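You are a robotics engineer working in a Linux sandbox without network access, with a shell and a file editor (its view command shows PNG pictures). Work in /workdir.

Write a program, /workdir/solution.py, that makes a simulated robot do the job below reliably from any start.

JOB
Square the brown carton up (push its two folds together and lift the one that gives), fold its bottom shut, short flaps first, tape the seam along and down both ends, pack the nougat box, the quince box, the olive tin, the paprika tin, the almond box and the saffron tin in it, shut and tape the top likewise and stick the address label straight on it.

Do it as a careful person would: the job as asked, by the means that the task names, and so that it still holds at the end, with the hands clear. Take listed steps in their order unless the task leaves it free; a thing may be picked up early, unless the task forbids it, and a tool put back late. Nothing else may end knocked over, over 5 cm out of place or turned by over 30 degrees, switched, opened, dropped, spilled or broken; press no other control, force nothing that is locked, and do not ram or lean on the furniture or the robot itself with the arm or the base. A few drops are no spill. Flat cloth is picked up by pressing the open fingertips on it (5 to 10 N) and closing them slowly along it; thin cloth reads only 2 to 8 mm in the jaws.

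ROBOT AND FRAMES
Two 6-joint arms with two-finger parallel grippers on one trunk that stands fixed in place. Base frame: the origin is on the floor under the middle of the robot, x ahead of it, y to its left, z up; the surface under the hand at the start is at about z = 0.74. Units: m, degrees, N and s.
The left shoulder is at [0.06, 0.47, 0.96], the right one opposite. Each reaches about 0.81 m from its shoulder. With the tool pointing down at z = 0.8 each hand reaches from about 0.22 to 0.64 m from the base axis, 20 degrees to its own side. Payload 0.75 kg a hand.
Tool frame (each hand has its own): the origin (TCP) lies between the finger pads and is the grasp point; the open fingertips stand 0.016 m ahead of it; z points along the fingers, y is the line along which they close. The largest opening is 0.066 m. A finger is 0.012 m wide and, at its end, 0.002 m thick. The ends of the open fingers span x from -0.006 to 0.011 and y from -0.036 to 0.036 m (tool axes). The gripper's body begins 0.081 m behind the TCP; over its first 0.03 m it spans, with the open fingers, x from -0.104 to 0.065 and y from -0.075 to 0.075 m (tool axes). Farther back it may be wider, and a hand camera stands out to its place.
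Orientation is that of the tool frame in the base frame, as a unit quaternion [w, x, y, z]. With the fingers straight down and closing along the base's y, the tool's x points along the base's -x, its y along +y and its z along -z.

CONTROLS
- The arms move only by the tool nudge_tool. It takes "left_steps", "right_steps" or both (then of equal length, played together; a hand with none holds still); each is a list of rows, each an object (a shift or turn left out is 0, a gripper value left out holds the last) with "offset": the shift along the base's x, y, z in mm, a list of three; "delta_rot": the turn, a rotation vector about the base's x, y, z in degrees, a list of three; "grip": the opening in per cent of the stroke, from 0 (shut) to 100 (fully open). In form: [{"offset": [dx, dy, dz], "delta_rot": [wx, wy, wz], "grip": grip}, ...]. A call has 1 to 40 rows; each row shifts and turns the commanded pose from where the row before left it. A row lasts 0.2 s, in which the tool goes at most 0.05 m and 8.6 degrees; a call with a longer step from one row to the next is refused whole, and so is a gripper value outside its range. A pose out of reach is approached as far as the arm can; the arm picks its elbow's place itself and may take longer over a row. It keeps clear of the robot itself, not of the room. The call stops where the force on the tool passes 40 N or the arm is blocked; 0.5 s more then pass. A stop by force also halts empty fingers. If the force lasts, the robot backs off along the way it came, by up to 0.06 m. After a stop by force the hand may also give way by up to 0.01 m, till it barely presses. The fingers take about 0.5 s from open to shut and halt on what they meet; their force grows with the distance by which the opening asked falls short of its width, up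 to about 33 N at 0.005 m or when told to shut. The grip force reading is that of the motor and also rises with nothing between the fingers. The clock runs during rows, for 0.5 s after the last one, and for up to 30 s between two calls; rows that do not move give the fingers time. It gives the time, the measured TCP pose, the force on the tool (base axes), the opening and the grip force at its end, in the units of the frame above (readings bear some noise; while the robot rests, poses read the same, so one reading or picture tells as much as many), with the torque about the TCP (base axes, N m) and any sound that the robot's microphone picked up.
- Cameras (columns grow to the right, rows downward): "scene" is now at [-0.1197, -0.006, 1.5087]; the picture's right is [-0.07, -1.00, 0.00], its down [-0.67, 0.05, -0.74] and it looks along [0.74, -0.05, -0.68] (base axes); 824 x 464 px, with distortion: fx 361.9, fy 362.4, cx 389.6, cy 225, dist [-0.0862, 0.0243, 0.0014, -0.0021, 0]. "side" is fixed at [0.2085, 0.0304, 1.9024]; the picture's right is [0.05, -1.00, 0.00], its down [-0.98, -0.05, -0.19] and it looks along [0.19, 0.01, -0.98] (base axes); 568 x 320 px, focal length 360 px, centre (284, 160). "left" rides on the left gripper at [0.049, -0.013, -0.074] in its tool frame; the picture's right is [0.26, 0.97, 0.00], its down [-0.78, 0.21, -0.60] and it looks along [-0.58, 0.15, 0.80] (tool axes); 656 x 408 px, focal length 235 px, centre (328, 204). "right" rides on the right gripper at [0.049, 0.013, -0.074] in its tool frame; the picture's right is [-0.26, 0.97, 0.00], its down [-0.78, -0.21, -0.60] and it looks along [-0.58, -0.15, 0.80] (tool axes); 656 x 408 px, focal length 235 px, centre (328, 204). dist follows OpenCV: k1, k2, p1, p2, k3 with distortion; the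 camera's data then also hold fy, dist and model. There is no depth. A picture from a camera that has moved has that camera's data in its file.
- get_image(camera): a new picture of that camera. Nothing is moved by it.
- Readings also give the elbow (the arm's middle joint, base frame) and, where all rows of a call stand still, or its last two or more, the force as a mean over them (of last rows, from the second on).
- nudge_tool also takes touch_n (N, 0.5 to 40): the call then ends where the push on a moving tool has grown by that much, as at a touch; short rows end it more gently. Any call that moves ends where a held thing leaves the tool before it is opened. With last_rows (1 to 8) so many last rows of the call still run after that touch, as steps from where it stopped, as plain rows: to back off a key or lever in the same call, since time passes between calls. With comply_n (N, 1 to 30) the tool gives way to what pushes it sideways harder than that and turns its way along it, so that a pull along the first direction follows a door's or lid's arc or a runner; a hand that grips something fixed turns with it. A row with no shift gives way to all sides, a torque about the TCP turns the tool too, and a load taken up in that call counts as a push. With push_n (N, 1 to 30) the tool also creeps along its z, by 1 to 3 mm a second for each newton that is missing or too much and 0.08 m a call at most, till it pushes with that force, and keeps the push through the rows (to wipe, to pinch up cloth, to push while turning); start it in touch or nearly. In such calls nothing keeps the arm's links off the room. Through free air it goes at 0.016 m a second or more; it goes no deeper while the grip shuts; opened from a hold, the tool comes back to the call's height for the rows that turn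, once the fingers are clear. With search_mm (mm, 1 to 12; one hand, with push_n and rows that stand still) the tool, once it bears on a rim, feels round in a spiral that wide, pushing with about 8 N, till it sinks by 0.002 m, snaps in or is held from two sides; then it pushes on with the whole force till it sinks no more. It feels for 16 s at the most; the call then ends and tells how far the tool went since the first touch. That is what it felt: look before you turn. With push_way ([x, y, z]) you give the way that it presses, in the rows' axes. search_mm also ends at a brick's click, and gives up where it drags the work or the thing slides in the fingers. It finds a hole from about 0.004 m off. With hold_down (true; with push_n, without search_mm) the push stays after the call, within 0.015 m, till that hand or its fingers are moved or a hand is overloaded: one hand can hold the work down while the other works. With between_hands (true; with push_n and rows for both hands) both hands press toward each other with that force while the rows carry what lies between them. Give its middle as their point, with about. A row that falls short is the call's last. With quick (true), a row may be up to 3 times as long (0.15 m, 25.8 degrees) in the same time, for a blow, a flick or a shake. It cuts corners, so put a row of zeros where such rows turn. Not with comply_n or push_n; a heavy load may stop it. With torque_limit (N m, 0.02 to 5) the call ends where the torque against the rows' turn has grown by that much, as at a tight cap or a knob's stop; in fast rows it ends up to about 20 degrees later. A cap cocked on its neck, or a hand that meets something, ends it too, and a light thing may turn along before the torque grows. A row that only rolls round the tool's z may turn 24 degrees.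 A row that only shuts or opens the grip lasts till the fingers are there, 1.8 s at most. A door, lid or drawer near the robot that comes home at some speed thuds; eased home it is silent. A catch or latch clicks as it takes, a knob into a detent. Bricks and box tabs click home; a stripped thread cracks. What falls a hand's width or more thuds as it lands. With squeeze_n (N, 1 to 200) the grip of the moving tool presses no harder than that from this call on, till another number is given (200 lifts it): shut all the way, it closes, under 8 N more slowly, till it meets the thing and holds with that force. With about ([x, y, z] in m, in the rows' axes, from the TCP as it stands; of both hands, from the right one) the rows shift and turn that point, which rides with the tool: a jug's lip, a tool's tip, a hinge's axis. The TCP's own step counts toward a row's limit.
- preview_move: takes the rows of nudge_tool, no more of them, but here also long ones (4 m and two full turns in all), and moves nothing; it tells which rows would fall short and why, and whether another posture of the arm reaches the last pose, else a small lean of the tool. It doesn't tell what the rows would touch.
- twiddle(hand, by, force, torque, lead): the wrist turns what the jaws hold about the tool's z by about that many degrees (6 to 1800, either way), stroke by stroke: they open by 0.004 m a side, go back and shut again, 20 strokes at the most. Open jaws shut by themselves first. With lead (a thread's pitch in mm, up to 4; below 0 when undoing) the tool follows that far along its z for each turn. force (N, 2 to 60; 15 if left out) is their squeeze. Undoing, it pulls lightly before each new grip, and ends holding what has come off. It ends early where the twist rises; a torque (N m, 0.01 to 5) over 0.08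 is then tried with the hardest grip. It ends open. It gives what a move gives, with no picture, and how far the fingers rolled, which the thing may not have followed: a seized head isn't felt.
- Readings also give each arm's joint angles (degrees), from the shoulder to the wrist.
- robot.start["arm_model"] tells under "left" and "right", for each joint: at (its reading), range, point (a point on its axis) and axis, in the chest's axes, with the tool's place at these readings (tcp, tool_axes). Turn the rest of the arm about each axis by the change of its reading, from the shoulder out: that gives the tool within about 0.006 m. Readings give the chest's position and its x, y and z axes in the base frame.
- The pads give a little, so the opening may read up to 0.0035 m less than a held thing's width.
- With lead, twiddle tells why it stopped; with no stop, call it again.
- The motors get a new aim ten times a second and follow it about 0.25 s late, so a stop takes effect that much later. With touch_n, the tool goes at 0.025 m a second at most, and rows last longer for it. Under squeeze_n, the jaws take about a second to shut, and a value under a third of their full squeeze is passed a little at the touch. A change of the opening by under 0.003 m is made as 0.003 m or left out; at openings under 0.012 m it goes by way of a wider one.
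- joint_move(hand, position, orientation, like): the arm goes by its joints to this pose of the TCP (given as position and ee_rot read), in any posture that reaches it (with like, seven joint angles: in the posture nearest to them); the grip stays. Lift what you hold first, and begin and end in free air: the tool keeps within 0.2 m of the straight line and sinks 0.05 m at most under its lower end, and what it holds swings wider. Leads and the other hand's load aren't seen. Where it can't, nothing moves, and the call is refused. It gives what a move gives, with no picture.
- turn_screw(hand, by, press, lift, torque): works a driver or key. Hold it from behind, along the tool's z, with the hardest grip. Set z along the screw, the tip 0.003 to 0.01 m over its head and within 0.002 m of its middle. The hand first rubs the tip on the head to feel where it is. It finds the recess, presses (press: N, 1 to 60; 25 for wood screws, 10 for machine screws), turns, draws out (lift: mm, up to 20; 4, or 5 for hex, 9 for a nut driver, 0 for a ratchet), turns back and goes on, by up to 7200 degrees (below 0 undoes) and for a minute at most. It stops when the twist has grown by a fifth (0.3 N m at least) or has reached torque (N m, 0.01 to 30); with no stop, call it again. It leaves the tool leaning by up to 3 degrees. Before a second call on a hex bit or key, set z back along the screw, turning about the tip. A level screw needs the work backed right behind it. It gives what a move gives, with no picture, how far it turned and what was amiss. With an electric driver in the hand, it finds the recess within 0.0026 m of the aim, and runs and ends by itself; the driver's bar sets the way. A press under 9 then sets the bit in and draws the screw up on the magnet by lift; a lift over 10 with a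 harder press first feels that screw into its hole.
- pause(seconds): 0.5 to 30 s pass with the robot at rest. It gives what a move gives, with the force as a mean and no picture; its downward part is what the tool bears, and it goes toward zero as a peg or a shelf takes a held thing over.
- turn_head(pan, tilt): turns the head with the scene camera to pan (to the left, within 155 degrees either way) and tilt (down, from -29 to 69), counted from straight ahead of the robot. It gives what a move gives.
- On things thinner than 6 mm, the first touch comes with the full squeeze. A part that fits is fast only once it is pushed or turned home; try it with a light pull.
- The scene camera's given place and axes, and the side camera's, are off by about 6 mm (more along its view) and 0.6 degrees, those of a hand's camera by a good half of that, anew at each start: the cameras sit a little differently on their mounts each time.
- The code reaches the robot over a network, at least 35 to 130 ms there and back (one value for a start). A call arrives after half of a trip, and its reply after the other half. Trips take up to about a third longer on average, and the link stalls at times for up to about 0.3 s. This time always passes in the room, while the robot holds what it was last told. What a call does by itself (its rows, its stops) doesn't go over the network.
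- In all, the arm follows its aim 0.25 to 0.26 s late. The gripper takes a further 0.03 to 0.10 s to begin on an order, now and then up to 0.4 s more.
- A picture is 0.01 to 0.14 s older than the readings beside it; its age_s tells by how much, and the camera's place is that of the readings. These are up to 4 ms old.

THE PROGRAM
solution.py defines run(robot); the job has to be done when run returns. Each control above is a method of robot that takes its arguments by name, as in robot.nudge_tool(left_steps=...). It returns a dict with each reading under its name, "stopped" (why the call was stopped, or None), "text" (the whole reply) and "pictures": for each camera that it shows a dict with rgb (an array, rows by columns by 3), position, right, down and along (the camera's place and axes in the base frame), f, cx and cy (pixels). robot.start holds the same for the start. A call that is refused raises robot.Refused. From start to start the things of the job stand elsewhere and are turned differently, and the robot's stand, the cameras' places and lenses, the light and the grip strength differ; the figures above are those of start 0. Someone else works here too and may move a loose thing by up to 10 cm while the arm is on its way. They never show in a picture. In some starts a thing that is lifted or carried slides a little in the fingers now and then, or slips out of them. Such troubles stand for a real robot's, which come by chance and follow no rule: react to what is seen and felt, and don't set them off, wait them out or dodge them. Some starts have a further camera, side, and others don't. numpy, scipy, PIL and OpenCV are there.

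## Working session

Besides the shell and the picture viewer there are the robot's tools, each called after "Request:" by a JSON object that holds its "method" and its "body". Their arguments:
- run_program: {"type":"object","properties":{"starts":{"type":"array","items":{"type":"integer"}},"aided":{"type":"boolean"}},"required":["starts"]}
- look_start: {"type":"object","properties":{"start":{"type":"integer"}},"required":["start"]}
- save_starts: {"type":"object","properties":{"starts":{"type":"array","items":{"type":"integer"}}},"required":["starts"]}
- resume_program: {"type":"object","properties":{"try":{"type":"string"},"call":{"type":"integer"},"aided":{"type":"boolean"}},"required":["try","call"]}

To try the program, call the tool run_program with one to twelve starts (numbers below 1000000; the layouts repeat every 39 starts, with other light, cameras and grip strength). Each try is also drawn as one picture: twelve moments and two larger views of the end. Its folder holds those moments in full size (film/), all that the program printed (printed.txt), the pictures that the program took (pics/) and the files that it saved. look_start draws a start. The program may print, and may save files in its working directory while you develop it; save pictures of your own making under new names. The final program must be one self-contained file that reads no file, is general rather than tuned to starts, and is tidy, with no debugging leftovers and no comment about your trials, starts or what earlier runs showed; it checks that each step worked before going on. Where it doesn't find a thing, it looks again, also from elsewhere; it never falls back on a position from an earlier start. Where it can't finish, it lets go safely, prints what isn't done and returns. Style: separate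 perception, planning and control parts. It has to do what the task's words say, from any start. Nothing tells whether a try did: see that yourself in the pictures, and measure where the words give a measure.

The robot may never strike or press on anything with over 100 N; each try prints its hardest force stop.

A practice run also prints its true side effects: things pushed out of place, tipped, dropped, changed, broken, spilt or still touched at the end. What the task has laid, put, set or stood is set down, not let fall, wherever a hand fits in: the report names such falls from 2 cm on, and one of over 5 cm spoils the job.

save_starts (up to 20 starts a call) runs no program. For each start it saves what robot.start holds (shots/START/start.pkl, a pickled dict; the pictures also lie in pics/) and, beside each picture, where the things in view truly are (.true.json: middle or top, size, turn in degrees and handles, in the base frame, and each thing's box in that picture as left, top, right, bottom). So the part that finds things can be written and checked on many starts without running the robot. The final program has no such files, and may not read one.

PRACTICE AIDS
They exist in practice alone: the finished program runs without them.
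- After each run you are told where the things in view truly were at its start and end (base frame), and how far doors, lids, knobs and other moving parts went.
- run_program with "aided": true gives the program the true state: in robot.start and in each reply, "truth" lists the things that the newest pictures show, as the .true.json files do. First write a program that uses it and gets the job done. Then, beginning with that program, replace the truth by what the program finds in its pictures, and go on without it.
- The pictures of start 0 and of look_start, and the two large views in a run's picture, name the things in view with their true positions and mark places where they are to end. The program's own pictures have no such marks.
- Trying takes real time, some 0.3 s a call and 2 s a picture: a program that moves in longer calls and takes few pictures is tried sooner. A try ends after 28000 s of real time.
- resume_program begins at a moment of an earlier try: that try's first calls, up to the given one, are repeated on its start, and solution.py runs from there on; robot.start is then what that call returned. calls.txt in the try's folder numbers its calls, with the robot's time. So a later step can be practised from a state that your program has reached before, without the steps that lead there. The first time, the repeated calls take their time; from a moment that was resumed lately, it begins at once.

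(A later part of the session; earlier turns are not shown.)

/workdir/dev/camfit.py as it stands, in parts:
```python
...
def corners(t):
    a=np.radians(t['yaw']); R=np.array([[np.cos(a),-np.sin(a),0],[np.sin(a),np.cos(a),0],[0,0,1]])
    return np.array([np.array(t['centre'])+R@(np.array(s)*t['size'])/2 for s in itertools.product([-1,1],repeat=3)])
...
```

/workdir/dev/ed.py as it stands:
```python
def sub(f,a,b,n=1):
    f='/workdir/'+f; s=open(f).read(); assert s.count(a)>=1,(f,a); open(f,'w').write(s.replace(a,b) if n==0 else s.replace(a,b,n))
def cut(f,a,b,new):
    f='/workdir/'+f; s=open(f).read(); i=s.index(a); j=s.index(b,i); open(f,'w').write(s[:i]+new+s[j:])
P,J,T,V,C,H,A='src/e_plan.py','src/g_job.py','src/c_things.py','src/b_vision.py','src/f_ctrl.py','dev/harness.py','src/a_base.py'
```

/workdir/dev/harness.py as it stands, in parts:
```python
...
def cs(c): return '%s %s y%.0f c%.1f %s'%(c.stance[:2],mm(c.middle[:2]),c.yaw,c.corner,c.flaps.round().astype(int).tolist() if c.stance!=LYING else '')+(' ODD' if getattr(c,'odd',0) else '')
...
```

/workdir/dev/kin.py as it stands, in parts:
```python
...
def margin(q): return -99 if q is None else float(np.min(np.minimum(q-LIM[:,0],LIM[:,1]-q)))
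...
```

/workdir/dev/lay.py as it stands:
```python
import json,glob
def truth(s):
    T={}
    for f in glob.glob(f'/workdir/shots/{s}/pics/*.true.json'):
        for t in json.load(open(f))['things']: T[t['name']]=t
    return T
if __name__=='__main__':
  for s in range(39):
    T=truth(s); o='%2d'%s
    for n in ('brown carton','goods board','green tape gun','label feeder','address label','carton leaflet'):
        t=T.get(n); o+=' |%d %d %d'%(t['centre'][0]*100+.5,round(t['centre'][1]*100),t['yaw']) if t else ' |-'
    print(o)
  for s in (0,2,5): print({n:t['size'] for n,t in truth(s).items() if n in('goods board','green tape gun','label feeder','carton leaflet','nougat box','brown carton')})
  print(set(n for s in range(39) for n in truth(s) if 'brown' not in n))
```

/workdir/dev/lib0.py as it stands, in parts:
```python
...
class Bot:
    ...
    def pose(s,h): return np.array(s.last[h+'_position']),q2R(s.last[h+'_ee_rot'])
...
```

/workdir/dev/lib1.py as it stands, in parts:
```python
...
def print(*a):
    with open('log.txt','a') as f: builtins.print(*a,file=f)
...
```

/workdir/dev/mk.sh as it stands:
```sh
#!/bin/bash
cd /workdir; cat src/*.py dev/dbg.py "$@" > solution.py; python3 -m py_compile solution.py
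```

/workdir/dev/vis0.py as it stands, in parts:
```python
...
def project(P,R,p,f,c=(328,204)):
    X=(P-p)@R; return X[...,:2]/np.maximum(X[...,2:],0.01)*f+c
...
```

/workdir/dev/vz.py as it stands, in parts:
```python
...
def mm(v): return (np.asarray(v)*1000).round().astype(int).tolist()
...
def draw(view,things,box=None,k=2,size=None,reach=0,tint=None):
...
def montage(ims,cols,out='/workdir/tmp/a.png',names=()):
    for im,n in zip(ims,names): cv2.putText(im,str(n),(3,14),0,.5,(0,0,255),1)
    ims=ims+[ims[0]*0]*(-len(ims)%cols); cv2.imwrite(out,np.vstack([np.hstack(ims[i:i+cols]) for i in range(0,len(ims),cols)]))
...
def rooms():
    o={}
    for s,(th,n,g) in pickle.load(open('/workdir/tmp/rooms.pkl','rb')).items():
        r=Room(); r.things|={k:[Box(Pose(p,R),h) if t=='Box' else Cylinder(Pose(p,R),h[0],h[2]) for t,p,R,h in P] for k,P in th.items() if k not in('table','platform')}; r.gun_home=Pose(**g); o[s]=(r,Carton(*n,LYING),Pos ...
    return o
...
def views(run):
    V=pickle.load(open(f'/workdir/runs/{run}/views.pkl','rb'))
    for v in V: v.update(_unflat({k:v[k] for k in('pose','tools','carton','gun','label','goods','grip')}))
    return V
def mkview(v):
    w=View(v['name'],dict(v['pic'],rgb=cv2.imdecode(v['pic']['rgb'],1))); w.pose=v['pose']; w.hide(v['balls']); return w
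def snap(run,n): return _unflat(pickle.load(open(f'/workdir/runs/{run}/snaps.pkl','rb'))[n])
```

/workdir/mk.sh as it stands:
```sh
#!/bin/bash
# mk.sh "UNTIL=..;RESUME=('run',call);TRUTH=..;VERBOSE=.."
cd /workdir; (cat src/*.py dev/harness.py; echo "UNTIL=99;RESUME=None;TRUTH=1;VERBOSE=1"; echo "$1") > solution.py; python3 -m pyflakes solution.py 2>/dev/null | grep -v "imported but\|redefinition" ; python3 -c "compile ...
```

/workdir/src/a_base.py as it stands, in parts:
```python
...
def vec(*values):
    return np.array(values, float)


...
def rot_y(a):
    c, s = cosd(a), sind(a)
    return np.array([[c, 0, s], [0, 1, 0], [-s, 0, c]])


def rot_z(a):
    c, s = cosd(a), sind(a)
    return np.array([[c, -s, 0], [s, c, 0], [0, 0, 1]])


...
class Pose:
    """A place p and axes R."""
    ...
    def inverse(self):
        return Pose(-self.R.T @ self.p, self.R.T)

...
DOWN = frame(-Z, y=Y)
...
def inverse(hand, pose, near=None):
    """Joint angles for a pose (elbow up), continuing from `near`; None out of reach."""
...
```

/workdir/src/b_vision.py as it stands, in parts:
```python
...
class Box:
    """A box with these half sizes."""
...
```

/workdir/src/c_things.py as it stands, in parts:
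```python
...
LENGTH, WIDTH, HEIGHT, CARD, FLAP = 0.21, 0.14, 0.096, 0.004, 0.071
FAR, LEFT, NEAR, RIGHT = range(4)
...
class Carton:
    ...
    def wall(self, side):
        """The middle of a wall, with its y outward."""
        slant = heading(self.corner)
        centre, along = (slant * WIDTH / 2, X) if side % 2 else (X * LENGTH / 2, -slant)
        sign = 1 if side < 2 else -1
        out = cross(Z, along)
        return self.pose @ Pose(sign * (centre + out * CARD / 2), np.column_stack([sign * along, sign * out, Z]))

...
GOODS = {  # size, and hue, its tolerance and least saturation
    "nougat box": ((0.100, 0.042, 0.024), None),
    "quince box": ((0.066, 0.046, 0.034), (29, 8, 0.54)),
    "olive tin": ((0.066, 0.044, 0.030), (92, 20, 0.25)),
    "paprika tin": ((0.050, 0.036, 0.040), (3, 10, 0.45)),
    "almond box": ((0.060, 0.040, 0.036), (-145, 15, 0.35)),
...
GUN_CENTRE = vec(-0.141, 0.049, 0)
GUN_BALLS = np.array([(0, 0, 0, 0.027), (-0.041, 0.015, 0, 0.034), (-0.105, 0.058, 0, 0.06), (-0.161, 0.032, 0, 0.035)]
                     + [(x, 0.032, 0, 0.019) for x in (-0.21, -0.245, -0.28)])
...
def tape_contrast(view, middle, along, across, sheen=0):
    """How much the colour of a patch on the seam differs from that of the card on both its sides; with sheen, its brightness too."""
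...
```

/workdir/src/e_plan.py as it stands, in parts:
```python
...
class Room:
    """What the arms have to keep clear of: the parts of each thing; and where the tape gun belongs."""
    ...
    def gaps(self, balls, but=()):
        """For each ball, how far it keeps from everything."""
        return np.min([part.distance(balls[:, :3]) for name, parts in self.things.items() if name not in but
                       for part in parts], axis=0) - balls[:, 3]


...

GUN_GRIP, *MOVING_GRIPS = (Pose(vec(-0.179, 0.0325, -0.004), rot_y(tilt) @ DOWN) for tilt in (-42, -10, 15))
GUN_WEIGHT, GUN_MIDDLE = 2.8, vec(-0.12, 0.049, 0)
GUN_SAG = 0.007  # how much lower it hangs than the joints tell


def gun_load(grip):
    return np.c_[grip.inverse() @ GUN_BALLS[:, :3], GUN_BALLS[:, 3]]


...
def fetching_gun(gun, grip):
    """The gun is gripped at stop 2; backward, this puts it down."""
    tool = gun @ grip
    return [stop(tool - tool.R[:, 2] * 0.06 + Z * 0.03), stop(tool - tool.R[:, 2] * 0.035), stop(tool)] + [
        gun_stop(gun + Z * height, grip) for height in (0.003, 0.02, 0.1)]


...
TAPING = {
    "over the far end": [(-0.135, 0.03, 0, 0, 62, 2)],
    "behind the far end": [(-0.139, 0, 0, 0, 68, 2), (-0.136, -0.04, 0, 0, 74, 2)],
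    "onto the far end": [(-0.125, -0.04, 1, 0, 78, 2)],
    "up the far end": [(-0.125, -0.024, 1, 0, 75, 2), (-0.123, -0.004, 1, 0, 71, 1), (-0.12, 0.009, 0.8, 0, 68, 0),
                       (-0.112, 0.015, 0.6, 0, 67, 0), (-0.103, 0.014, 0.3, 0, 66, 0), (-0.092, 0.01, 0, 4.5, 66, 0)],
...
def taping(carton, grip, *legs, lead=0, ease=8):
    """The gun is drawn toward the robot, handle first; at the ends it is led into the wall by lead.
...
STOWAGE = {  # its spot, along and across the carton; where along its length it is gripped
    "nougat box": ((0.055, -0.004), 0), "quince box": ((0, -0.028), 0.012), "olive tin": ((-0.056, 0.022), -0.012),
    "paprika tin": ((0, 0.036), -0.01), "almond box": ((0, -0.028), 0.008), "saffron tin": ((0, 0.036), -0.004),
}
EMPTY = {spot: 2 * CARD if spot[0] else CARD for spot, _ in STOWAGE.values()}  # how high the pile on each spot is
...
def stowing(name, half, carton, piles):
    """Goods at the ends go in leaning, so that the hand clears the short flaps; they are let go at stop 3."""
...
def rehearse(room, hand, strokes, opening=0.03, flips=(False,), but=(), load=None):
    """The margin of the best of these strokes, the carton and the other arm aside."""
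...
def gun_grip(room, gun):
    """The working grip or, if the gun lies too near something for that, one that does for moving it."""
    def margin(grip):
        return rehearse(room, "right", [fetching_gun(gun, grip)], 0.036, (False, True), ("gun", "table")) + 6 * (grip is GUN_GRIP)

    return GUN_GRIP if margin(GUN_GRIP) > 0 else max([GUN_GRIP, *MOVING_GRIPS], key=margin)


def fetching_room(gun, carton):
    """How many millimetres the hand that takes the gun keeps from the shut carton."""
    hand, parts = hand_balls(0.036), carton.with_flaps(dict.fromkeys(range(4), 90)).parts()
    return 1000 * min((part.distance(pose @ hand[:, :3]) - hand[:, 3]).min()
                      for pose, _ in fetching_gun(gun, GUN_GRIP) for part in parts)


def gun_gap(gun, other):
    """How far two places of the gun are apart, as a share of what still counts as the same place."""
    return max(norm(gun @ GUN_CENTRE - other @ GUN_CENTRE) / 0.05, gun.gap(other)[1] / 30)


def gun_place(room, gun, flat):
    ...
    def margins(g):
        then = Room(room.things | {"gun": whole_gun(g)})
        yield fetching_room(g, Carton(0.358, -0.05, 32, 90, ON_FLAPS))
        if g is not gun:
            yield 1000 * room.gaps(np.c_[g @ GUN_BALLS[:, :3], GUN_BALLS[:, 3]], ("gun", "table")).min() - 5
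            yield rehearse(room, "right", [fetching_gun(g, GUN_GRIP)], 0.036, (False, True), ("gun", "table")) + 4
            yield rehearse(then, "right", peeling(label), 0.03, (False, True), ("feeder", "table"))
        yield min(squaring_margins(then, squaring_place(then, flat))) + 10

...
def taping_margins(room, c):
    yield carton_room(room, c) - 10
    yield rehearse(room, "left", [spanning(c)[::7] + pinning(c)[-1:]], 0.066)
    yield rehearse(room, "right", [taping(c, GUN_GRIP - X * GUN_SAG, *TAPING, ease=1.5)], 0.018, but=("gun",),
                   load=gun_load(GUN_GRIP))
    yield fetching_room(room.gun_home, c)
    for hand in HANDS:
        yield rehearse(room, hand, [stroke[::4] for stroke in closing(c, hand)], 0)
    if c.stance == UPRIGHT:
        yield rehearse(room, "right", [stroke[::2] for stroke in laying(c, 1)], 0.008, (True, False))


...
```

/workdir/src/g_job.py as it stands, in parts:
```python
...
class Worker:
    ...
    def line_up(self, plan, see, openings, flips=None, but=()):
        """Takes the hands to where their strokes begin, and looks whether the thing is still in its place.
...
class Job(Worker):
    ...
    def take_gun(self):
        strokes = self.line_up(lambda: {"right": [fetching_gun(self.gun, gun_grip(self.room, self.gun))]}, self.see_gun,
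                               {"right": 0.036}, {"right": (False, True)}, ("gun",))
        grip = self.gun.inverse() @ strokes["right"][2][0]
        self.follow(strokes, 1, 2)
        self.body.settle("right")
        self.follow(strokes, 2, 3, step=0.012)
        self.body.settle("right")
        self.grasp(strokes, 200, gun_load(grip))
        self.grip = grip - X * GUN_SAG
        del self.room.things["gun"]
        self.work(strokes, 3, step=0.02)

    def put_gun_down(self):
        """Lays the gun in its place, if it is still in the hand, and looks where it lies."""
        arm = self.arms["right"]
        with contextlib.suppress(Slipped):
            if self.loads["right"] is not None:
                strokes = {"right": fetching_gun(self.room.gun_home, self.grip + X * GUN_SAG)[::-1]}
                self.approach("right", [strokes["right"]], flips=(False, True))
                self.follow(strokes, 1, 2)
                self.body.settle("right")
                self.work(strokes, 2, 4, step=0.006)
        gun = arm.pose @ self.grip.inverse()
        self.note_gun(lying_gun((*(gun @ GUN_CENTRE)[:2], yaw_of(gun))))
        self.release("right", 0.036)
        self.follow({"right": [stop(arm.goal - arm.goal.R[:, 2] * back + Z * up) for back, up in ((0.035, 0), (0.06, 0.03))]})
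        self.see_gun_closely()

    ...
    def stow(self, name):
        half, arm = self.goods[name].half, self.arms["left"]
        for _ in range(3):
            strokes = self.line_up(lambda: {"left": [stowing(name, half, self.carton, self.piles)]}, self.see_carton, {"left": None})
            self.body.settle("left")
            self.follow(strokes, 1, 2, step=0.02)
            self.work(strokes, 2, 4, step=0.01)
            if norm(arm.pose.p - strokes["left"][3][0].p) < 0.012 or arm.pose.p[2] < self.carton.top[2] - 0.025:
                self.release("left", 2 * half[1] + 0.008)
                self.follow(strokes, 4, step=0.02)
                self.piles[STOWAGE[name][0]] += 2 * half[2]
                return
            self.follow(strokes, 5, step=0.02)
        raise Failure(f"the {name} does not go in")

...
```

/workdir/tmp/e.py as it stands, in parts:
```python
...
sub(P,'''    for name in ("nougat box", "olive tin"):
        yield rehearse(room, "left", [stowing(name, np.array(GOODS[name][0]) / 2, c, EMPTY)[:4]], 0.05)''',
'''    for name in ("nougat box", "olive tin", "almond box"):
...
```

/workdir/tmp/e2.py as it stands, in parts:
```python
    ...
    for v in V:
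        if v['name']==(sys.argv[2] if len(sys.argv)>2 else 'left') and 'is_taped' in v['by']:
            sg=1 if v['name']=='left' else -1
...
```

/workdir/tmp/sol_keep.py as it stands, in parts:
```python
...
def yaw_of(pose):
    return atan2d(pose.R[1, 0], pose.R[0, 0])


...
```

```bash
cd /workdir && export PYTHONPATH=dev:tmp:$PYTHONPATH OMP_NUM_THREADS=1 && sed -n '/^def rehearse/,/^def gun_grip/p' src/e_plan.py | head -60; sed -n '/^def best_stroke/,/^def /p' src/e_plan.py; sed -n '/^def stations/,$p' src/e_plan.py; grep -n "GUN_SAG" src/*.py | cut -c1-60; python3 - <<'E'
from vz import *
s=snap('120_start404',476); room=s['room']; V=views('120_start404')
def show(n,g): print(n,mm(g@GUN_CENTRE),'%.1f'%yaw_of(g),['%.1f'%rehearse(room, "right", [fetching_gun(g, grip)], 0.036, (False, True), ("gun", "table")) for grip in [GUN_GRIP,*MOVING_GRIPS]],'fr %.1f'%fetching_room(g,s['carton']))
print(cs(s['carton'])); show('found',s['gun_found']); show('home',room.gun_home); show('now',s['gun'])
for v in V:
    if v['n']>476 and v['by'][0]=='see_gun': show(v['n'],v['gun'])
E
```

```text
def rehearse(room, hand, strokes, opening=0.03, flips=(False,), but=(), load=None):
    """The margin of the best of these strokes, the carton and the other arm aside."""
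    def gap_at(postures):
        balls = [arm_balls(hand, q, opening, load)[:-12] for q in postures]
        return room.gaps(np.concatenate(balls), ("carton", *but)).min()

    best = -99.0
    for stroke, flipped in itertools.product(strokes, flips):
        best = max(best, rate(hand, stroke, gap_at, flipped)[0])
        if best > 15:
            break
    return best


def carton_room(room, carton):
    """How many millimetres the carton keeps from the other things."""
    corners = np.array([part.corners() for part in carton.parts()])
    points = np.concatenate([corners, (corners + corners[:, ::-1][:, [3, 2, 1, 0, 7, 6, 5, 4]]) / 2]).reshape(-1, 3)
    return 1000 * room.gaps(np.c_[points, np.zeros(len(points))], ("carton", "table")).min()


def best_place(places, cost, margins, enough=12):
    """The place of least cost, where each of its margins that is not enough costs too."""
    best = (np.inf, None)
    for place in sorted(places, key=cost):
        total = cost(place)
        for margin in margins(place) if total < best[0] else ():
            total += max(enough - margin, 0) ** 2 / 12
            if total >= best[0]:
                break
        best = min(best, (total, place), key=lambda item: item[0])
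    return best[1]


def sliding(room, carton, goal):
    """Which hands are to slide the standing carton, one by a flap or both by its corners, and how far at one go."""
    options = []
    for stage in (goal, carton.moved((*goal.numbers[:2], carton.yaw)), part_way(carton, goal, 0.5)):
        if carton.gap(stage) > 0.01:
            options.append(max(((min(rehearse(room, h, shifting(carton, stage)), 10), (h,), stage) for h in HANDS), key=lambda o: o[0]))
            options.append((min(rehearse(room, h, clasping(carton, stage, h), 0.048, (False, True), ("table",)) for h in HANDS), HANDS, stage))
        for margin, hands, stage in options:
            if margin > -12:
                return hands, stage
    return max(options, key=lambda o: o[0])[1:]


def squaring_margins(room, c):
    free = carton_room(room, c)
    yield free - 15 * (free < 0)
    pop, squeeze = popping(c), squeezing(c, [(a, 0, 0) for a in (45, 90, 135)])
    for hand in HANDS:
        free = rehearse(room, hand, [pop[hand][1:5] + squeeze[hand]], 0.066, but=("table",))
        yield free - 10 * (free < 1)
    yield 4 + rehearse(room, "right", [stroke[:3] for stroke in standing_up(c.opened(), c.opened())])


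def squaring_place(room, carton):
    """Where the flat carton is to lie so that both folds can be pushed."""
    def cost(c):
def best_stroke(hand, strokes, gap_at, near, flips=(False,), enough=12):
    """The margin, index and first posture of the best of these strokes; earlier ones are preferred."""
    rated = [(*rate(hand, stroke, gap_at, flipped), i) for i, stroke in enumerate(strokes) for flipped in flips]
    margin, q, i = max(rated, key=lambda r: -99 if r[1] is None else
                       min(r[0], enough) - 0.01 * np.abs(r[1] - near).max() - 3 * r[2] / len(strokes))
    return margin, i, q


def most_like(stroke, strokes):
def stations(carton):
    grid = itertools.product(np.arange(0.355, 0.45, 0.015), np.arange(-0.135, 0.1, 0.015), (22, 28, 33, 39, 46))
    return [carton.moved(numbers) for numbers in grid]


def taping_station(room, carton):
    """Where the carton is to stand to be shut and taped."""
    def cost(c):
        return 0 if c is carton else 2.5 + 20 * norm(c.middle - carton.middle) + 0.02 * abs(c.yaw - carton.yaw)

    return best_place([carton] + stations(carton), cost, lambda c: taping_margins(room, c))


def packing_station(room, carton):
    """Where the carton is to be turned over and packed."""
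    def cost(c):
        return 60 * norm(c.middle[:2] - (0.38, -0.04)) + 0.15 * abs(c.yaw - 31)

    return best_place(stations(Carton(*carton.numbers, UPRIGHT)), cost,
                      lambda c: itertools.chain(turning_margins(room, c), packing_margins(room, c)))
src/e_plan.py:431:GUN_SAG = 0.007  # how much lower it hangs
src/e_plan.py:736:    yield rehearse(room, "right", [taping(
src/g_job.py:575:        self.grip = grip - X * GUN_SAG
src/g_job.py:584:                strokes = {"right": fetchin
up [369, -59] y30 c90.6 [90, 90, 90, 90]
found [540, -261, 769] 18.2 ['-6.0', '27.7', '18.5'] fr 98.2
home [540, -261, 769] 18.2 ['-6.0', '27.7', '18.5'] fr 98.2
now [551, -258, 769] 19.0 ['-6.1', '29.4', '16.1'] fr 102.6
478 [551, -258, 769] 19.0 ['-6.1', '29.4', '16.1'] fr 102.6
498 [540, -259, 769] 19.4 ['-6.8', '27.8', '18.4'] fr 98.9
514 [539, -261, 769] 19.1 ['-6.8', '27.5', '18.7'] fr 99.6
531 [539, -259, 769] 19.5 ['-7.0', '27.6', '18.6'] fr 99.0
549 [538, -259, 769] 19.0 ['-6.6', '27.6', '18.7'] fr 97.8
```

```bash
cd /workdir && export PYTHONPATH=dev:tmp:$PYTHONPATH OMP_NUM_THREADS=1 && cp -r src /tmp/src_ctx22 && sed -n '/^def rate/,/^def best_stroke/p' src/e_plan.py; sed -n '/^def joint_margin/,/^def /p' src/a_base.py; python3 - <<'E'
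from vz import *
R=rooms(); G=[GUN_GRIP]+[Pose(vec(x,.0325,z),rot_y(t)@DOWN) for x,z,t in ((-.178,.008,-44),(-.178,.006,-42))]
for s,(room,c,g) in sorted(R.items()):
    m=[rehearse(room,"right",[fetching_gun(g,grip)],.036,(False,True),("gun","table")) for grip in G]
    free=[rehearse(Room(),"right",[fetching_gun(g,grip)],.036,(False,True),("gun","table")) for grip in G]
    if min(m)<8: print(s,mm((g@GUN_CENTRE)[:2]),round(yaw_of(g)),np.round(m),np.round(free),round(rehearse(room,"right",[fetching_gun(g,G[1])],.036,(False,True),("gun","table","feeder"))))
E
```

```text
def rate(hand, stroke, gap_at, flipped=False):
    """The least margin along a stroke, in degrees and millimetres alike, and its first posture."""
    q = inverse(hand, stroke[0][0])
    postures = [flip(q) if flipped and q is not None else q]
    for pose, _ in stroke[1:]:
        postures.append(None if postures[-1] is None else inverse(hand, pose, postures[-1]))
    if postures[-1] is None:
        return -99.0, None
    joints = min(min(joint_margin(q), abs(q[4]) - 10, q[2] - 30) for q in postures)
    joints -= 25 * (min(map(joint_margin, postures)) < -1.5)
    return min(joints, 1000 * gap_at(postures), *(1000 * platform_gap(pose) for pose, _ in stroke)), postures[0]


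def best_stroke(hand, strokes, gap_at, near, flips=(False,), enough=12):
def joint_margin(q):
    if q is None:
        return -99.0
    return float((np.minimum(q - JOINT_RANGE[:, 0], JOINT_RANGE[:, 1] - q) + JOINT_SLACK).min())


def at_tips(point, R, ahead=TIP):
1 [458, -302] 5 [7. 8. 6.] [7. 8. 6.] 8
3 [370, -315] 12 [7. 8. 6.] [7. 8. 6.] 8
6 [501, -337] 2 [3. 4. 3.] [3. 4. 3.] 4
7 [482, -319] 9 [ 0.  1. -0.] [ 0.  1. -0.] 1
8 [515, -387] 3 [-4. -3. -4.] [-4. -3. -4.] -3
10 [449, -313] 6 [6. 7. 6.] [6. 7. 6.] 7
12 [442, -312] 8 [5. 6. 4.] [5. 6. 4.] 6
13 [491, -373] -1 [3. 3. 2.] [3. 3. 2.] 3
18 [543, -304] 8 [-1. -0. -0.] [-1. -0. -0.] 0
24 [507, -322] 6 [0. 1. 0.] [0. 1. 0.] 1
27 [465, -318] 14 [-3. -2. -5.] [-3. -2. -5.] -2
28 [451, -319] 8 [3. 3. 2.] [3. 3. 2.] 3
30 [487, -303] 3 [7. 8. 7.] [7. 8. 7.] 8
33 [404, -329] 10 [4. 5. 3.] [4. 5. 3.] 5
36 [445, -366] 14 [-2. -2. -5.] [-2. -2. -5.] -2
```

```bash
cd /workdir && export PYTHONPATH=dev:tmp:$PYTHONPATH OMP_NUM_THREADS=1 && sed -n '/^def stowing/,/^def /p' src/e_plan.py; grep -n "^GOODS" -A8 src/c_things.py; python3 - <<'E'
from vz import *
V=views('120_start402'); c=V[-1]['carton']
last=None
for i,v in enumerate(V):
    if v['n']>345:
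        o=[]
        for n in ('olive tin','paprika tin','saffron tin'):
            t=v['T'].get(n)
            if t: o.append('%s %s t%d y%d'%(n[:3],mm(c.pose.inverse()@(np.array(t['centre'])+v['off'])) if t['centre'][1]<.15 else mm(t['centre']),t['tilt'],t['yaw']))
        print(i,v['n'],v['name'][0],v['by'][0][:9],*o)
I=[i for i,v in enumerate(V) if v['name']=='scene']
montage([draw(mkview(V[i]),[],box=(300,150,540,340),size=(400,316)) for i in (I[-5],I[-4],I[-1])],3)
E
```

```text
def stowing(name, half, carton, piles):
    """Goods at the ends go in leaning, so that the hand clears the short flaps; they are let go at stop 3."""
    along, across = spot = STOWAGE[name][0]
    middle = carton.middle * (1, 1, 0) + carton.u * along + carton.w * across + Z * (TABLE + piles[spot] + half[2])
    grip, place, tilt = goods_grip(name, half), Pose(middle, rot_z(carton.yaw + 90)), 17 * np.sign(along)
    rise = 0.004 + half[2] * (cosd(tilt) - 1) + half[1] * abs(sind(tilt))
    down = (place.turned(rot(carton.w, -tilt), place.p) + Z * rise) @ grip
    over = (place - carton.u * along * 0.9 + Z * (rise + 0.045)) @ grip
    top = over + Z * (0.96 - over.p[2]) + carton.w * max(-across, 0)
    return [stop(p) for p in (top, over, down + Z * 0.034, down, down + Z * 0.02, over + Z * 0.01, top)]


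def label_pinch(skew):
154:GOODS = {  # size, and hue, its tolerance and least saturation
155-    "nougat box": ((0.100, 0.042, 0.024), None),
156-    "quince box": ((0.066, 0.046, 0.034), (29, 8, 0.54)),
157-    "olive tin": ((0.066, 0.044, 0.030), (92, 20, 0.25)),
158-    "paprika tin": ((0.050, 0.036, 0.040), (3, 10, 0.45)),
159-    "almond box": ((0.060, 0.040, 0.036), (-145, 15, 0.35)),
160-    "saffron tin": ((0.042, 0.034, 0.024), (50, 7, 0.55)),
161-}
162-BOARD = vec(0.2, 0.3, 0.01)
74 347 l see_goods oli [552, 380, 765] t0 y88 pap [627, 263, 770] t0 y88 saf [694, 317, 762] t0 y88
75 349 l see_goods oli [552, 380, 765] t0 y88 pap [627, 263, 770] t0 y88 saf [694, 317, 762] t0 y88
76 352 l see_goods oli [552, 380, 765] t0 y88 pap [627, 263, 770] t0 y88 saf [694, 317, 762] t0 y88
77 359 s look_over oli [556, 385, 765] t0 y89 pap [627, 263, 770] t0 y88 saf [694, 317, 762] t0 y88
78 361 l look_clos oli [556, 385, 765] t0 y89 pap [627, 263, 770] t0 y88 saf [694, 317, 762] t0 y88
79 363 l look_clos oli [556, 385, 765] t0 y89 pap [627, 263, 770] t0 y88 saf [694, 317, 762] t0 y88
80 365 l see_goods oli [556, 385, 765] t0 y89 pap [627, 263, 770] t0 y88 saf [694, 317, 762] t0 y88
81 370 l see_goods oli [556, 385, 765] t0 y89 pap [627, 263, 770] t0 y88 saf [694, 317, 762] t0 y88
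82 375 s see_carto oli [-8, 19, 162] t3 y123 pap [627, 263, 770] t0 y88 saf [694, 317, 762] t0 y88
83 382 l see_goods oli [-60, 19, -28] t0 y122 pap [627, 263, 770] t0 y88 saf [694, 317, 762] t0 y88
84 387 l see_goods oli [-60, 19, -28] t0 y122 pap [627, 263, 770] t0 y88 saf [694, 317, 762] t0 y88
85 392 s see_carto oli [-60, 19, -28] t0 y122 pap [-4, 34, 161] t4 y122 saf [694, 317, 762] t0 y88
86 401 l see_goods oli [-60, 19, -28] t0 y122 pap [1, 38, -14] t47 y124 saf [694, 317, 762] t0 y88
87 406 l see_goods oli [-60, 19, -28] t0 y122 pap [1, 38, -14] t47 y124 saf [694, 317, 762] t0 y88
88 411 s see_carto oli [-60, 19, -28] t0 y122 pap [1, 38, -14] t47 y124 saf [694, 317, 762] t0 y88
89 419 l see_goods oli [-60, 19, -28] t0 y122 pap [1, 38, -14] t47 y124 saf [694, 317, 762] t0 y88
90 421 l see_goods oli [-60, 19, -28] t0 y122 pap [1, 38, -14] t47 y124 saf [694, 317, 762] t0 y88
91 426 s see_carto oli [-60, 19, -28] t0 y122 pap [1, 38, -14] t47 y124 saf [-2, 37, 159] t10 y121
92 433 s see_carto oli [-60, 19, -28] t0 y122 pap [1, 38, -14] t47 y124 saf [-2, 34, 169] t9 y124
93 441 s see_carto oli [-60, 19, -28] t0 y122 pap [2, 37, -14] t46 y124 saf [-1, 36, 168] t10 y124
```

View /workdir/tmp/a.png

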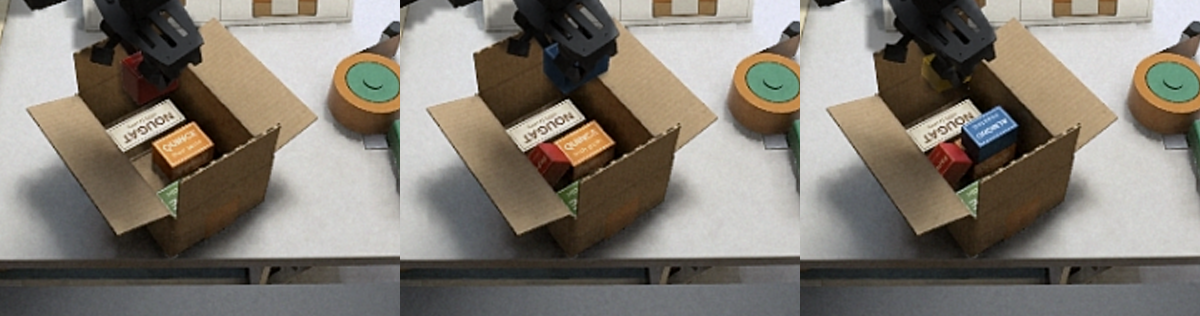

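```bash
cd /workdir && export PYTHONPATH=dev:tmp:$PYTHONPATH OMP_NUM_THREADS=1 && python3 - <<'E'
from ed import *
sub(P,'GUN_GRIP, *MOVING_GRIPS = (Pose(vec(-0.179, 0.0325, -0.004), rot_y(tilt) @ DOWN) for tilt in (-42, -10, 15))',
'''# The working grip lies aslant, to bear more leverage, and is so shallow that the handle's end just clears the palm.
GUN_GRIP, *MOVING_GRIPS = (Pose(vec(-0.178, 0.0325, z), rot_y(tilt) @ DOWN) for z, tilt in ((0.008, -44), (-0.004, -10), (-0.004, 15)))''')
sub(P,'GUN_SAG = 0.007  # how much lower it hangs than the joints tell\n','')
sub(P,'''    yield rehearse(room, "right", [taping(c, GUN_GRIP - X * GUN_SAG, *TAPING, ease=1.5)], 0.018, but=("gun",),
                   load=gun_load(GUN_GRIP))''','''    yield rehearse(room, "right", [taping(c, GUN_GRIP, *TAPING, ease=1.5)], 0.018, but=("gun",), load=gun_load(GUN_GRIP))''')
sub(J,'''        grip = self.gun.inverse() @ strokes["right"][2][0]
''','''        self.grip = self.gun.inverse() @ strokes["right"][2][0]
''')
sub(J,'''gun_load(grip))
        self.grip = grip - X * GUN_SAG
''','''gun_load(self.grip))
''')
sub(J,'self.grip + X * GUN_SAG','self.grip')
sub(P,'''    return GUN_GRIP if margin(GUN_GRIP) > 0 else max([GUN_GRIP, *MOVING_GRIPS], key=margin)''',
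'''    if gun_gap(gun, room.gun_home) < 0.4 or margin(GUN_GRIP) > 0:
        return GUN_GRIP
    return max([GUN_GRIP, *MOVING_GRIPS], key=margin)''')
sub(P,'''        if g is not gun:
            yield 1000 * room.gaps(np.c_[g @ GUN_BALLS[:, :3], GUN_BALLS[:, 3]], ("gun", "table")).min() - 5
            yield rehearse(room, "right", [fetching_gun(g, GUN_GRIP)], 0.036, (False, True), ("gun", "table")) + 4
''','''        yield rehearse(room, "right", [fetching_gun(g, GUN_GRIP)], 0.036, (False, True), ("gun", "table")) + (14 if g is gun else 4)
        if g is not gun:
            yield 1000 * room.gaps(np.c_[g @ GUN_BALLS[:, :3], GUN_BALLS[:, 3]], ("gun", "table")).min() - 5
''')
# stowage
sub(P,'(0, -0.028)','(0, -0.032)',0); sub(P,'(0, 0.036)','(0, 0.041)',0)
sub(P,'''def stowing(name, half, carton, piles):
    """Goods at the ends go in leaning, so that the hand clears the short flaps; they are let go at stop 3."""
    along, across = spot = STOWAGE[name][0]
''','''def stowing(name, half, carton, spot, piles):
    """Goods at the ends go in leaning, so that the hand clears the short flaps; they are let go at stop 3."""
    along, across = spot
''')
sub(P,'over = (place - carton.u * along * 0.9 + Z','over = (place - carton.u * along * 0.9 - carton.w * across * 0.15 + Z')
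sub(P,'np.array(GOODS[name][0]) / 2, c, EMPTY)','np.array(GOODS[name][0]) / 2, c, STOWAGE[name][0], EMPTY)')
sub(J,'''        half, arm = self.goods[name].half, self.arms["left"]
        for _ in range(3):
            strokes = self.line_up(lambda: {"left": [stowing(name, half, self.carton, self.piles)]}, self.see_carton, {"left": None})
''','''        """If its own spot is blocked, it goes onto the lowest pile."""
        half, arm = self.goods[name].half, self.arms["left"]
        for spot in [STOWAGE[name][0]] * 2 + [STOWAGE["nougat box"][0]] * 2:
            strokes = self.line_up(lambda: {"left": [stowing(name, half, self.carton, spot, self.piles)]}, self.see_carton, {"left": None})
''')
sub(J,'self.piles[STOWAGE[name][0]] += 2','self.piles[spot] += 2')
# far end: the lead goes on growing up the wall
sub(P,'''[(-0.125, -0.024, 1, 0, 75, 2), (-0.123, -0.004, 1, 0, 71, 1), (-0.12, 0.009, 0.8, 0, 68, 0),''','''[(-0.125, -0.024, 1.25, 0, 75, 2), (-0.123, -0.004, 1.45, 0, 71, 1), (-0.12, 0.009, 1, 0, 68, 0),''')
E
./mk.sh "UNTIL=5;RESUME=('120_start411',178);TRUTH=0;VERBOSE=3;PRESS=(5.2,.012,.018)
$(cat tmp/far.txt)"
```

```text
(no output)
```

Request:
{"method": "resume_program", "body": {"try": "120_start411", "call": 178, "aided": true}}

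```text
start 411: the program ran to its end; ended at 437 s after 36 calls; force stops 0; side effects: pc gun is still touched; picture: runs/126_start411/film.png
truly, at the start (base frame, m): brown carton middle [0.433, 0.027, 0.742], turned -82.0 degrees; nougat box middle [0.494, 0.258, 0.762], turned 168.0 degrees; brown carton inside top [0.391, 0.021, 0.813], turned -82.0 degrees; quince box middle [0.562, 0.325, 0.767], turned 168.0 degrees; olive tin middle [0.461, 0.347, 0.765], turned 168.0 degrees; paprika tin middle [0.589, 0.401, 0.77], turned 168.0 degrees; almond box middle [0.478, 0.425, 0.768], turned 168.0 degrees; saffron tin middle [0.547, 0.476, 0.762], turned 168.0 degrees; address label middle [0.419, -0.497, 0.815], turned -66.0 degrees; goods board middle [0.516, 0.356, 0.745], turned 168.0 degrees; brown carton back bottom flap middle [0.371, -0.124, 0.751], turned to 0.0 degrees (shut 90.0, open 0.0); brown carton front bottom flap middle [0.35, 0.015, 0.742], turned to 0.0 degrees (shut 90.0, open 0.0); brown carton left bottom flap middle [0.349, 0.05, 0.748], turned to 0.0 degrees (shut 90.0, open 0.0); brown carton back wall middle [0.454, -0.111, 0.751], turned to 178.0 degrees (shut 90.0, open 0.0); brown carton left wall middle [0.428, 0.062, 0.748], turned to 2.0 degrees (shut 90.0, open 0.0); brown carton left top flap middle [0.507, 0.073, 0.748], turned to 0.0 degrees (shut 90.0, open 0.0)
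truly, at the end (base frame, m): brown carton middle [0.333, -0.025, 0.859], turned -151.0 degrees; nougat box middle [0.494, 0.258, 0.762], turned 168.0 degrees; brown carton inside top [0.367, -0.088, 0.901], turned -151.0 degrees; quince box middle [0.562, 0.325, 0.767], turned 168.0 degrees; olive tin middle [0.461, 0.347, 0.765], turned 168.0 degrees; paprika tin middle [0.589, 0.401, 0.77], turned 168.0 degrees; almond box middle [0.478, 0.425, 0.768], turned 168.0 degrees; saffron tin middle [0.547, 0.476, 0.762], turned 168.0 degrees; address label middle [0.419, -0.497, 0.815], turned -66.0 degrees; green tape gun middle [0.473, -0.208, 1.113], turned 30.0 degrees; brown carton back bottom flap middle [0.385, -0.12, 0.907], turned to 90.6 degrees (shut 90.0, open 0.0); brown carton back wall middle [0.402, -0.151, 0.859], turned to 90.0 degrees (shut 90.0, open 0.0); brown carton left bottom flap middle [0.43, -0.054, 0.901], turned to 93.6 degrees (shut 90.0, open 0.0); brown carton right bottom flap middle [0.305, -0.122, 0.901], turned to 93.6 degrees (shut 90.0, open 0.0); brown carton front bottom flap middle [0.35, -0.056, 0.907], turned to 90.6 degrees (shut 90.0, open 0.0); brown carton left wall middle [0.461, -0.037, 0.859], turned to 90.0 degrees (shut 90.0, open 0.0)
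truly, parts that move: brown carton back bottom flap turns from 90 (shut) to 0 (open) degrees: 0 at the start, 0 to 90.6 on the way, 90.6 at the end; brown carton front bottom flap turns from 90 (shut) to 0 (open) degrees: 0 at the start, 0 to 90.6 on the way, 90.6 at the end; brown carton left bottom flap turns from 90 (shut) to 0 (open) degrees: 0 at the start, 0 to 93.6 on the way, 93.6 at the end; brown carton back wall turns from 90 (shut) to 0 (open) degrees: 178 at the start, 90 to 178 on the way, 90 at the end; brown carton left wall turns from 90 (shut) to 0 (open) degrees: 2 at the start, 2 to 90 on the way, 90 at the end; brown carton left top flap turns from 90 (shut) to 0 (open) degrees: 0 at the start, 0 to 0 on the way, -0 at the end; brown carton right bottom flap turns from 90 (shut) to 0 (open) degrees: 93.6 at the start, 93.6 to 93.6 on the way, 93.6 at the end; brown carton right wall turns from 90 (shut) to 0 (open) degrees: 90 at the start, 90 to 90 on the way, 90 at the end
```

```bash
cd /workdir && cut -c1-130 runs/126*/log.txt | sed 's/c90.*//'
```

```text
== taping the bottom call 178 t384
  t396 take_gun r:[445, -321, 876] sh[0, 0, 1] F[0, 0, -6] w21.8
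   gun 191 al -136 sd 6 up 30 p 62 roll -3 yaw 2 | true al -135 sd 5 up 30 p 63 roll -1 yaw -0 shift [1, 2, 1] turn [-2.  2. -1.] 
  t406 roll r:[477, -46, 1049] sh[0, 2, 1] F[-6, -4, -6] w21.8
   gun 193 al -134 sd -2 up -41 p 74 roll 0 yaw 3 | true al -135 sd -2 up -40 p 74 roll 1 yaw 1 shift [0, 2, 0] turn [-0.  2. -0.]
    free t6 0.06
  t408 roll r:[480, -51, 1053] sh[-5, 3, -2] F[-4, -3, -7] w21.8
    onto the far end lead 12.0 t6 -0.39 al -121 sd -6 up -38 p 79 roll 0 yaw 2
      true al -123 sd -7 up -38 p 78 roll 1 yaw 2 on [373, -97] y29 
  t409 roll r:[479, -51, 1052] sh[-5, 3, -2] F[-4, -3, -6] w22.0
    onto the far end lead 16.0 t6 -0.41 al -117 sd -7 up -38 p 80 roll 0 yaw 2
      true al -122 sd -8 up -39 p 78 roll 1 yaw 1 on [373, -97] y29 
  t410 roll r:[480, -52, 1052] sh[-6, 4, -2] F[-4, -4, -8] w22.0
    onto the far end lead 18.0 t6 -0.43 al -115 sd -7 up -38 p 80 roll 0 yaw 2
      true al -121 sd -8 up -38 p 78 roll 1 yaw -0 on [373, -97] y29 
  t411 roll r:[474, -56, 1066] sh[-8, 4, 1] F[11, 8, -2] w22.4
    ('up', 0) lead 18.0 t6 -0.34 al -111 sd -9 up -25 p 79 roll 0 yaw 3
      true al -120 sd -6 up -25 p 76 roll -0 yaw 1 on [373, -97] y29 
  t413 roll r:[460, -63, 1085] sh[-7, 4, 1] F[11, 6, -2] w22.9
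    ('up', 1) lead 18.0 t6 -0.31 al -105 sd -9 up -5 p 76 roll 0 yaw 2
      true al -123 sd -3 up -4 p 71 roll -1 yaw 0 on [373, -97] y29 
  t414 roll r:[443, -65, 1099] sh[-1, 1, -1] F[7, 5, -1] w22.0
    ('up', 2) lead 18.0 t6 0.06 al -104 sd 0 up 10 p 72 roll -0 yaw 0
      true al -110 sd 3 up 10 p 70 roll -1 yaw -0 on [373, -97] y29 
  t417 roll r:[375, -100, 1097] sh[2, 0, -2] F[5, 2, 3] w21.8
    rest lead 18.0 t6 -0.17 al -45 sd 3 up 12 p 66 roll -1 yaw 0
      true al -50 sd 3 up 13 p 64 roll 0 yaw -2 on [373, -97] y29 
   lift off 207 None
FAR [420, 401, 386, 370, 367, 329, 45, 4]
cpu 3
```

```bash
cd /workdir && export PYTHONPATH=dev:tmp:$PYTHONPATH OMP_NUM_THREADS=1 && sed -n '/^BOARD = /,/^ROLLER/p' src/c_things.py; python3 - <<'E'
from vz import *
import glob,os
for d in sorted(glob.glob('/workdir/runs/120*')):
    run=os.path.basename(d); o=[]
    for v in views(run):
        if v['name']=='left' and 'is_taped' in v['by']:
            c=v['carton']; w=mkview(v); wall=c.wall(FAR); o.append(str([round(100*tape_contrast(w, wall @ vec(0, CARD / 2, HEIGHT / 2 - d/1000), Z, wall.R[:, 0])) for d in (10,18,24,30,35)]).replace(',',''))
    print(run[9:],*o)
V=views('120_start405'); ims=[]
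for v in V:
    if 370<v['n']<381 or v['n'] in (421,):
        t=v['T'].get('olive tin'); b=Box(Pose(np.array(t['centre'])+v['off'],rot_z(t['yaw'])),vec(.066,.044,.03)/2); w=mkview(v); uv=w.project(b.corners()); c=uv.mean(0); r=np.ptp(uv,axis=0).max()*1.1
        ims.append(draw(w,[[v['goods']['olive tin']]] if v['n']>379 else [],box=np.r_[c-r,c+r],size=(240,240)))
montage(ims,5)
E
```

```text
BOARD = vec(0.2, 0.3, 0.01)


def lying_box(size, foot):
    """The model of a box that stands level; a fourth number, if any, raises it."""
    return lambda x: [Box(Pose(vec(x[0], x[1], foot + size[2] / 2 + sum(x[3:])), rot_z(x[2])), np.array(size) / 2)]


def pale_wood(view):
    return view.tint(41, 7, 0.12, 0.31)


def lettered_cream(view):
    """Pale, with dark lettering near."""
    stroke = disc(max(2, 0.007 * view.focal[0] / (view.pose.p[2] - TABLE)))
    paper = cv2.morphologyEx(view.rgb, cv2.MORPH_CLOSE, stroke)
    light = paper.max(2)
    pale = ramp((light - paper.min(2)) / (light + 0.03), 0.19, 0.11) * ramp(light, 0.6, 0.8)
    ink = ramp((paper - view.rgb).mean(2) / (light + 0.03), 0.08, 0.2) * cv2.erode(pale, disc(1))
    return np.float32(pale * ramp(cv2.blur(cv2.dilate(ink, stroke), (2 * len(stroke) - 1,) * 2), 0.05, 0.4))


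def goods_tint(name, view):
    colour = GOODS[name][1]
    return colour and view.tint(*colour)


def yaw_of(pose):
    return atan2d(pose.R[1, 0], pose.R[0, 0])


def find_goods(name, view, middle, radius, foot, size=None, on=None):
    """One of the goods as a box, and how sure that is."""
    size, tint = GOODS[name][0] if size is None else size, goods_tint(name, view)
    model = lying_box(size, foot)
    sought = lying_box((*size[:2], 0), foot + size[2]) if tint is None else model
    likeness, place = lettered_cream(view) if tint is None else tint, middle
    for span in (radius, 0.02):
        place, score = match(view, likeness, sought, vec(*place[:2], foot + size[2]), span, range(0, 180, 6), 0.002, on=on)
    place, backing = fit(model, place, (0.005, 0.005, 6), [view], lambda view: tint, (4, 3, 2))
    return model(place)[0], min(2 * score, 0.3 + backing)


def box_close_up(box, view, screens=()):
    """A box that is roughly known, by its edges alone: from near, glare takes its colours."""
    model = lying_box(2 * box.half, box.pose.p[2] - box.half[2])
    place, score = match_edges(view, model, vec(*box.pose.p[:2], yaw_of(box.pose)), 0.03, 88, screens)
    place, _ = fit(model, place, (0.003, 0.003, 4), [view], None, (3, 2), screens=screens)
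    return model(place)[0], score


def find_moved_goods(name, box, view, before, middle):
    """Where one of the goods has got to since the view before: its old place, if no other shows a change."""
    colour = GOODS[name][1]
    likeness = ramp(np.abs(cv2.blur(view.rgb - before.rgb, (3, 3))).max(2), 0.04, 0.1) * before.clear
    if colour:
        likeness = likeness * view.tint(colour[0], colour[1] + 8, 0.65 * colour[2])
    likeness = cv2.fillConvexPoly(np.float32(likeness), cv2.convexHull(np.int32(view.project(box.corners()))), 0.5)
    place = middle
    for span in (0.4, 0.03):
        place, _ = match(view, likeness, lying_box(2 * box.half, TABLE + 0.005), vec(*place[:2], TABLE + 0.02), span,
                         range(0, 180, 15), 0.004)
    return place


def foot_at(place, board):
    """The height of what a thing stands on there."""
    return TABLE + BOARD[2] * (board.distance(vec(*place[:2], TABLE + BOARD[2])[None])[0] < 0.002)


def box_on_any_face(name, place, board, overview, views, screens):
    """One of the goods that lies about here, as two close views agree on it, and how sure that is."""
    long, wide, high = GOODS[name][0]
    found = []
    for size in ((long, wide, high), (long, high, wide), (max(wide, high), min(wide, high), long)):
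        rough = find_goods(name, overview, place, 0.08, foot_at(place, board), size)[0].pose.p
        for x in (place, vec(*rough[:2], 0))[:1 + (norm(rough[:2] - place[:2]) > 0.012)]:
            (box, score), (other, more) = (box_close_up(lying_box(size, foot_at(x, board))(x)[0], view, screens) for view in views)
            taken = any(screen.distance(box.pose.p[None])[0] < 0.003 for screen in screens)
            found.append((box, (score + more) / 2 - 10 * norm(box.pose.p - other.pose.p) - 0.3 * taken))
    return max(found, key=lambda item: item[1])


def find_board(view):
    model = lying_box(BOARD, TABLE)
    wares = np.max([goods_tint(name, view) for name in GOODS if GOODS[name][1]], axis=0)
    likeness = np.maximum(pale_wood(view), 0.8 * wares)
    place, score = match(view, likeness, model, vec(0.48, 0.38, TABLE), 0.25, range(0, 180, 5), 0.005)
    place, _ = fit(model, place, (0.01, 0.01, 5), [view], pale_wood, (5, 3))
    return model(place), 2 * score


ROLLER = 0.012
400 [38 37 45 48 51] [46 49 62 65 60]
401 [23 21 22 29 30] [0 10 18 17 7] [36 31 15 18 11]
402 [33 31 29 36 37]
403 [33 41 47 44 17] [34 35 46 53 54]
404 [39 41 48 49 48]
405 [42 39 38 39 43] [33 33 47 50 49]
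406 [0 0 0 1 14] [32 28 26 23 33] [27 27 42 45 44]
407 [51 48 46 44 41] [1 2 13 18 21] [25 12 5 16 21]
408 [30 28 28 41 44] [38 40 41 55 57]
409 [35 25 8 11 15] [34 20 2 16 19]
410 [47 43 43 50 48] [33 33 34 44 49]
411 [1 14 15 16 12] [1 6 15 16 13] [0 1 13 16 16] [1 5 15 17 16]
```

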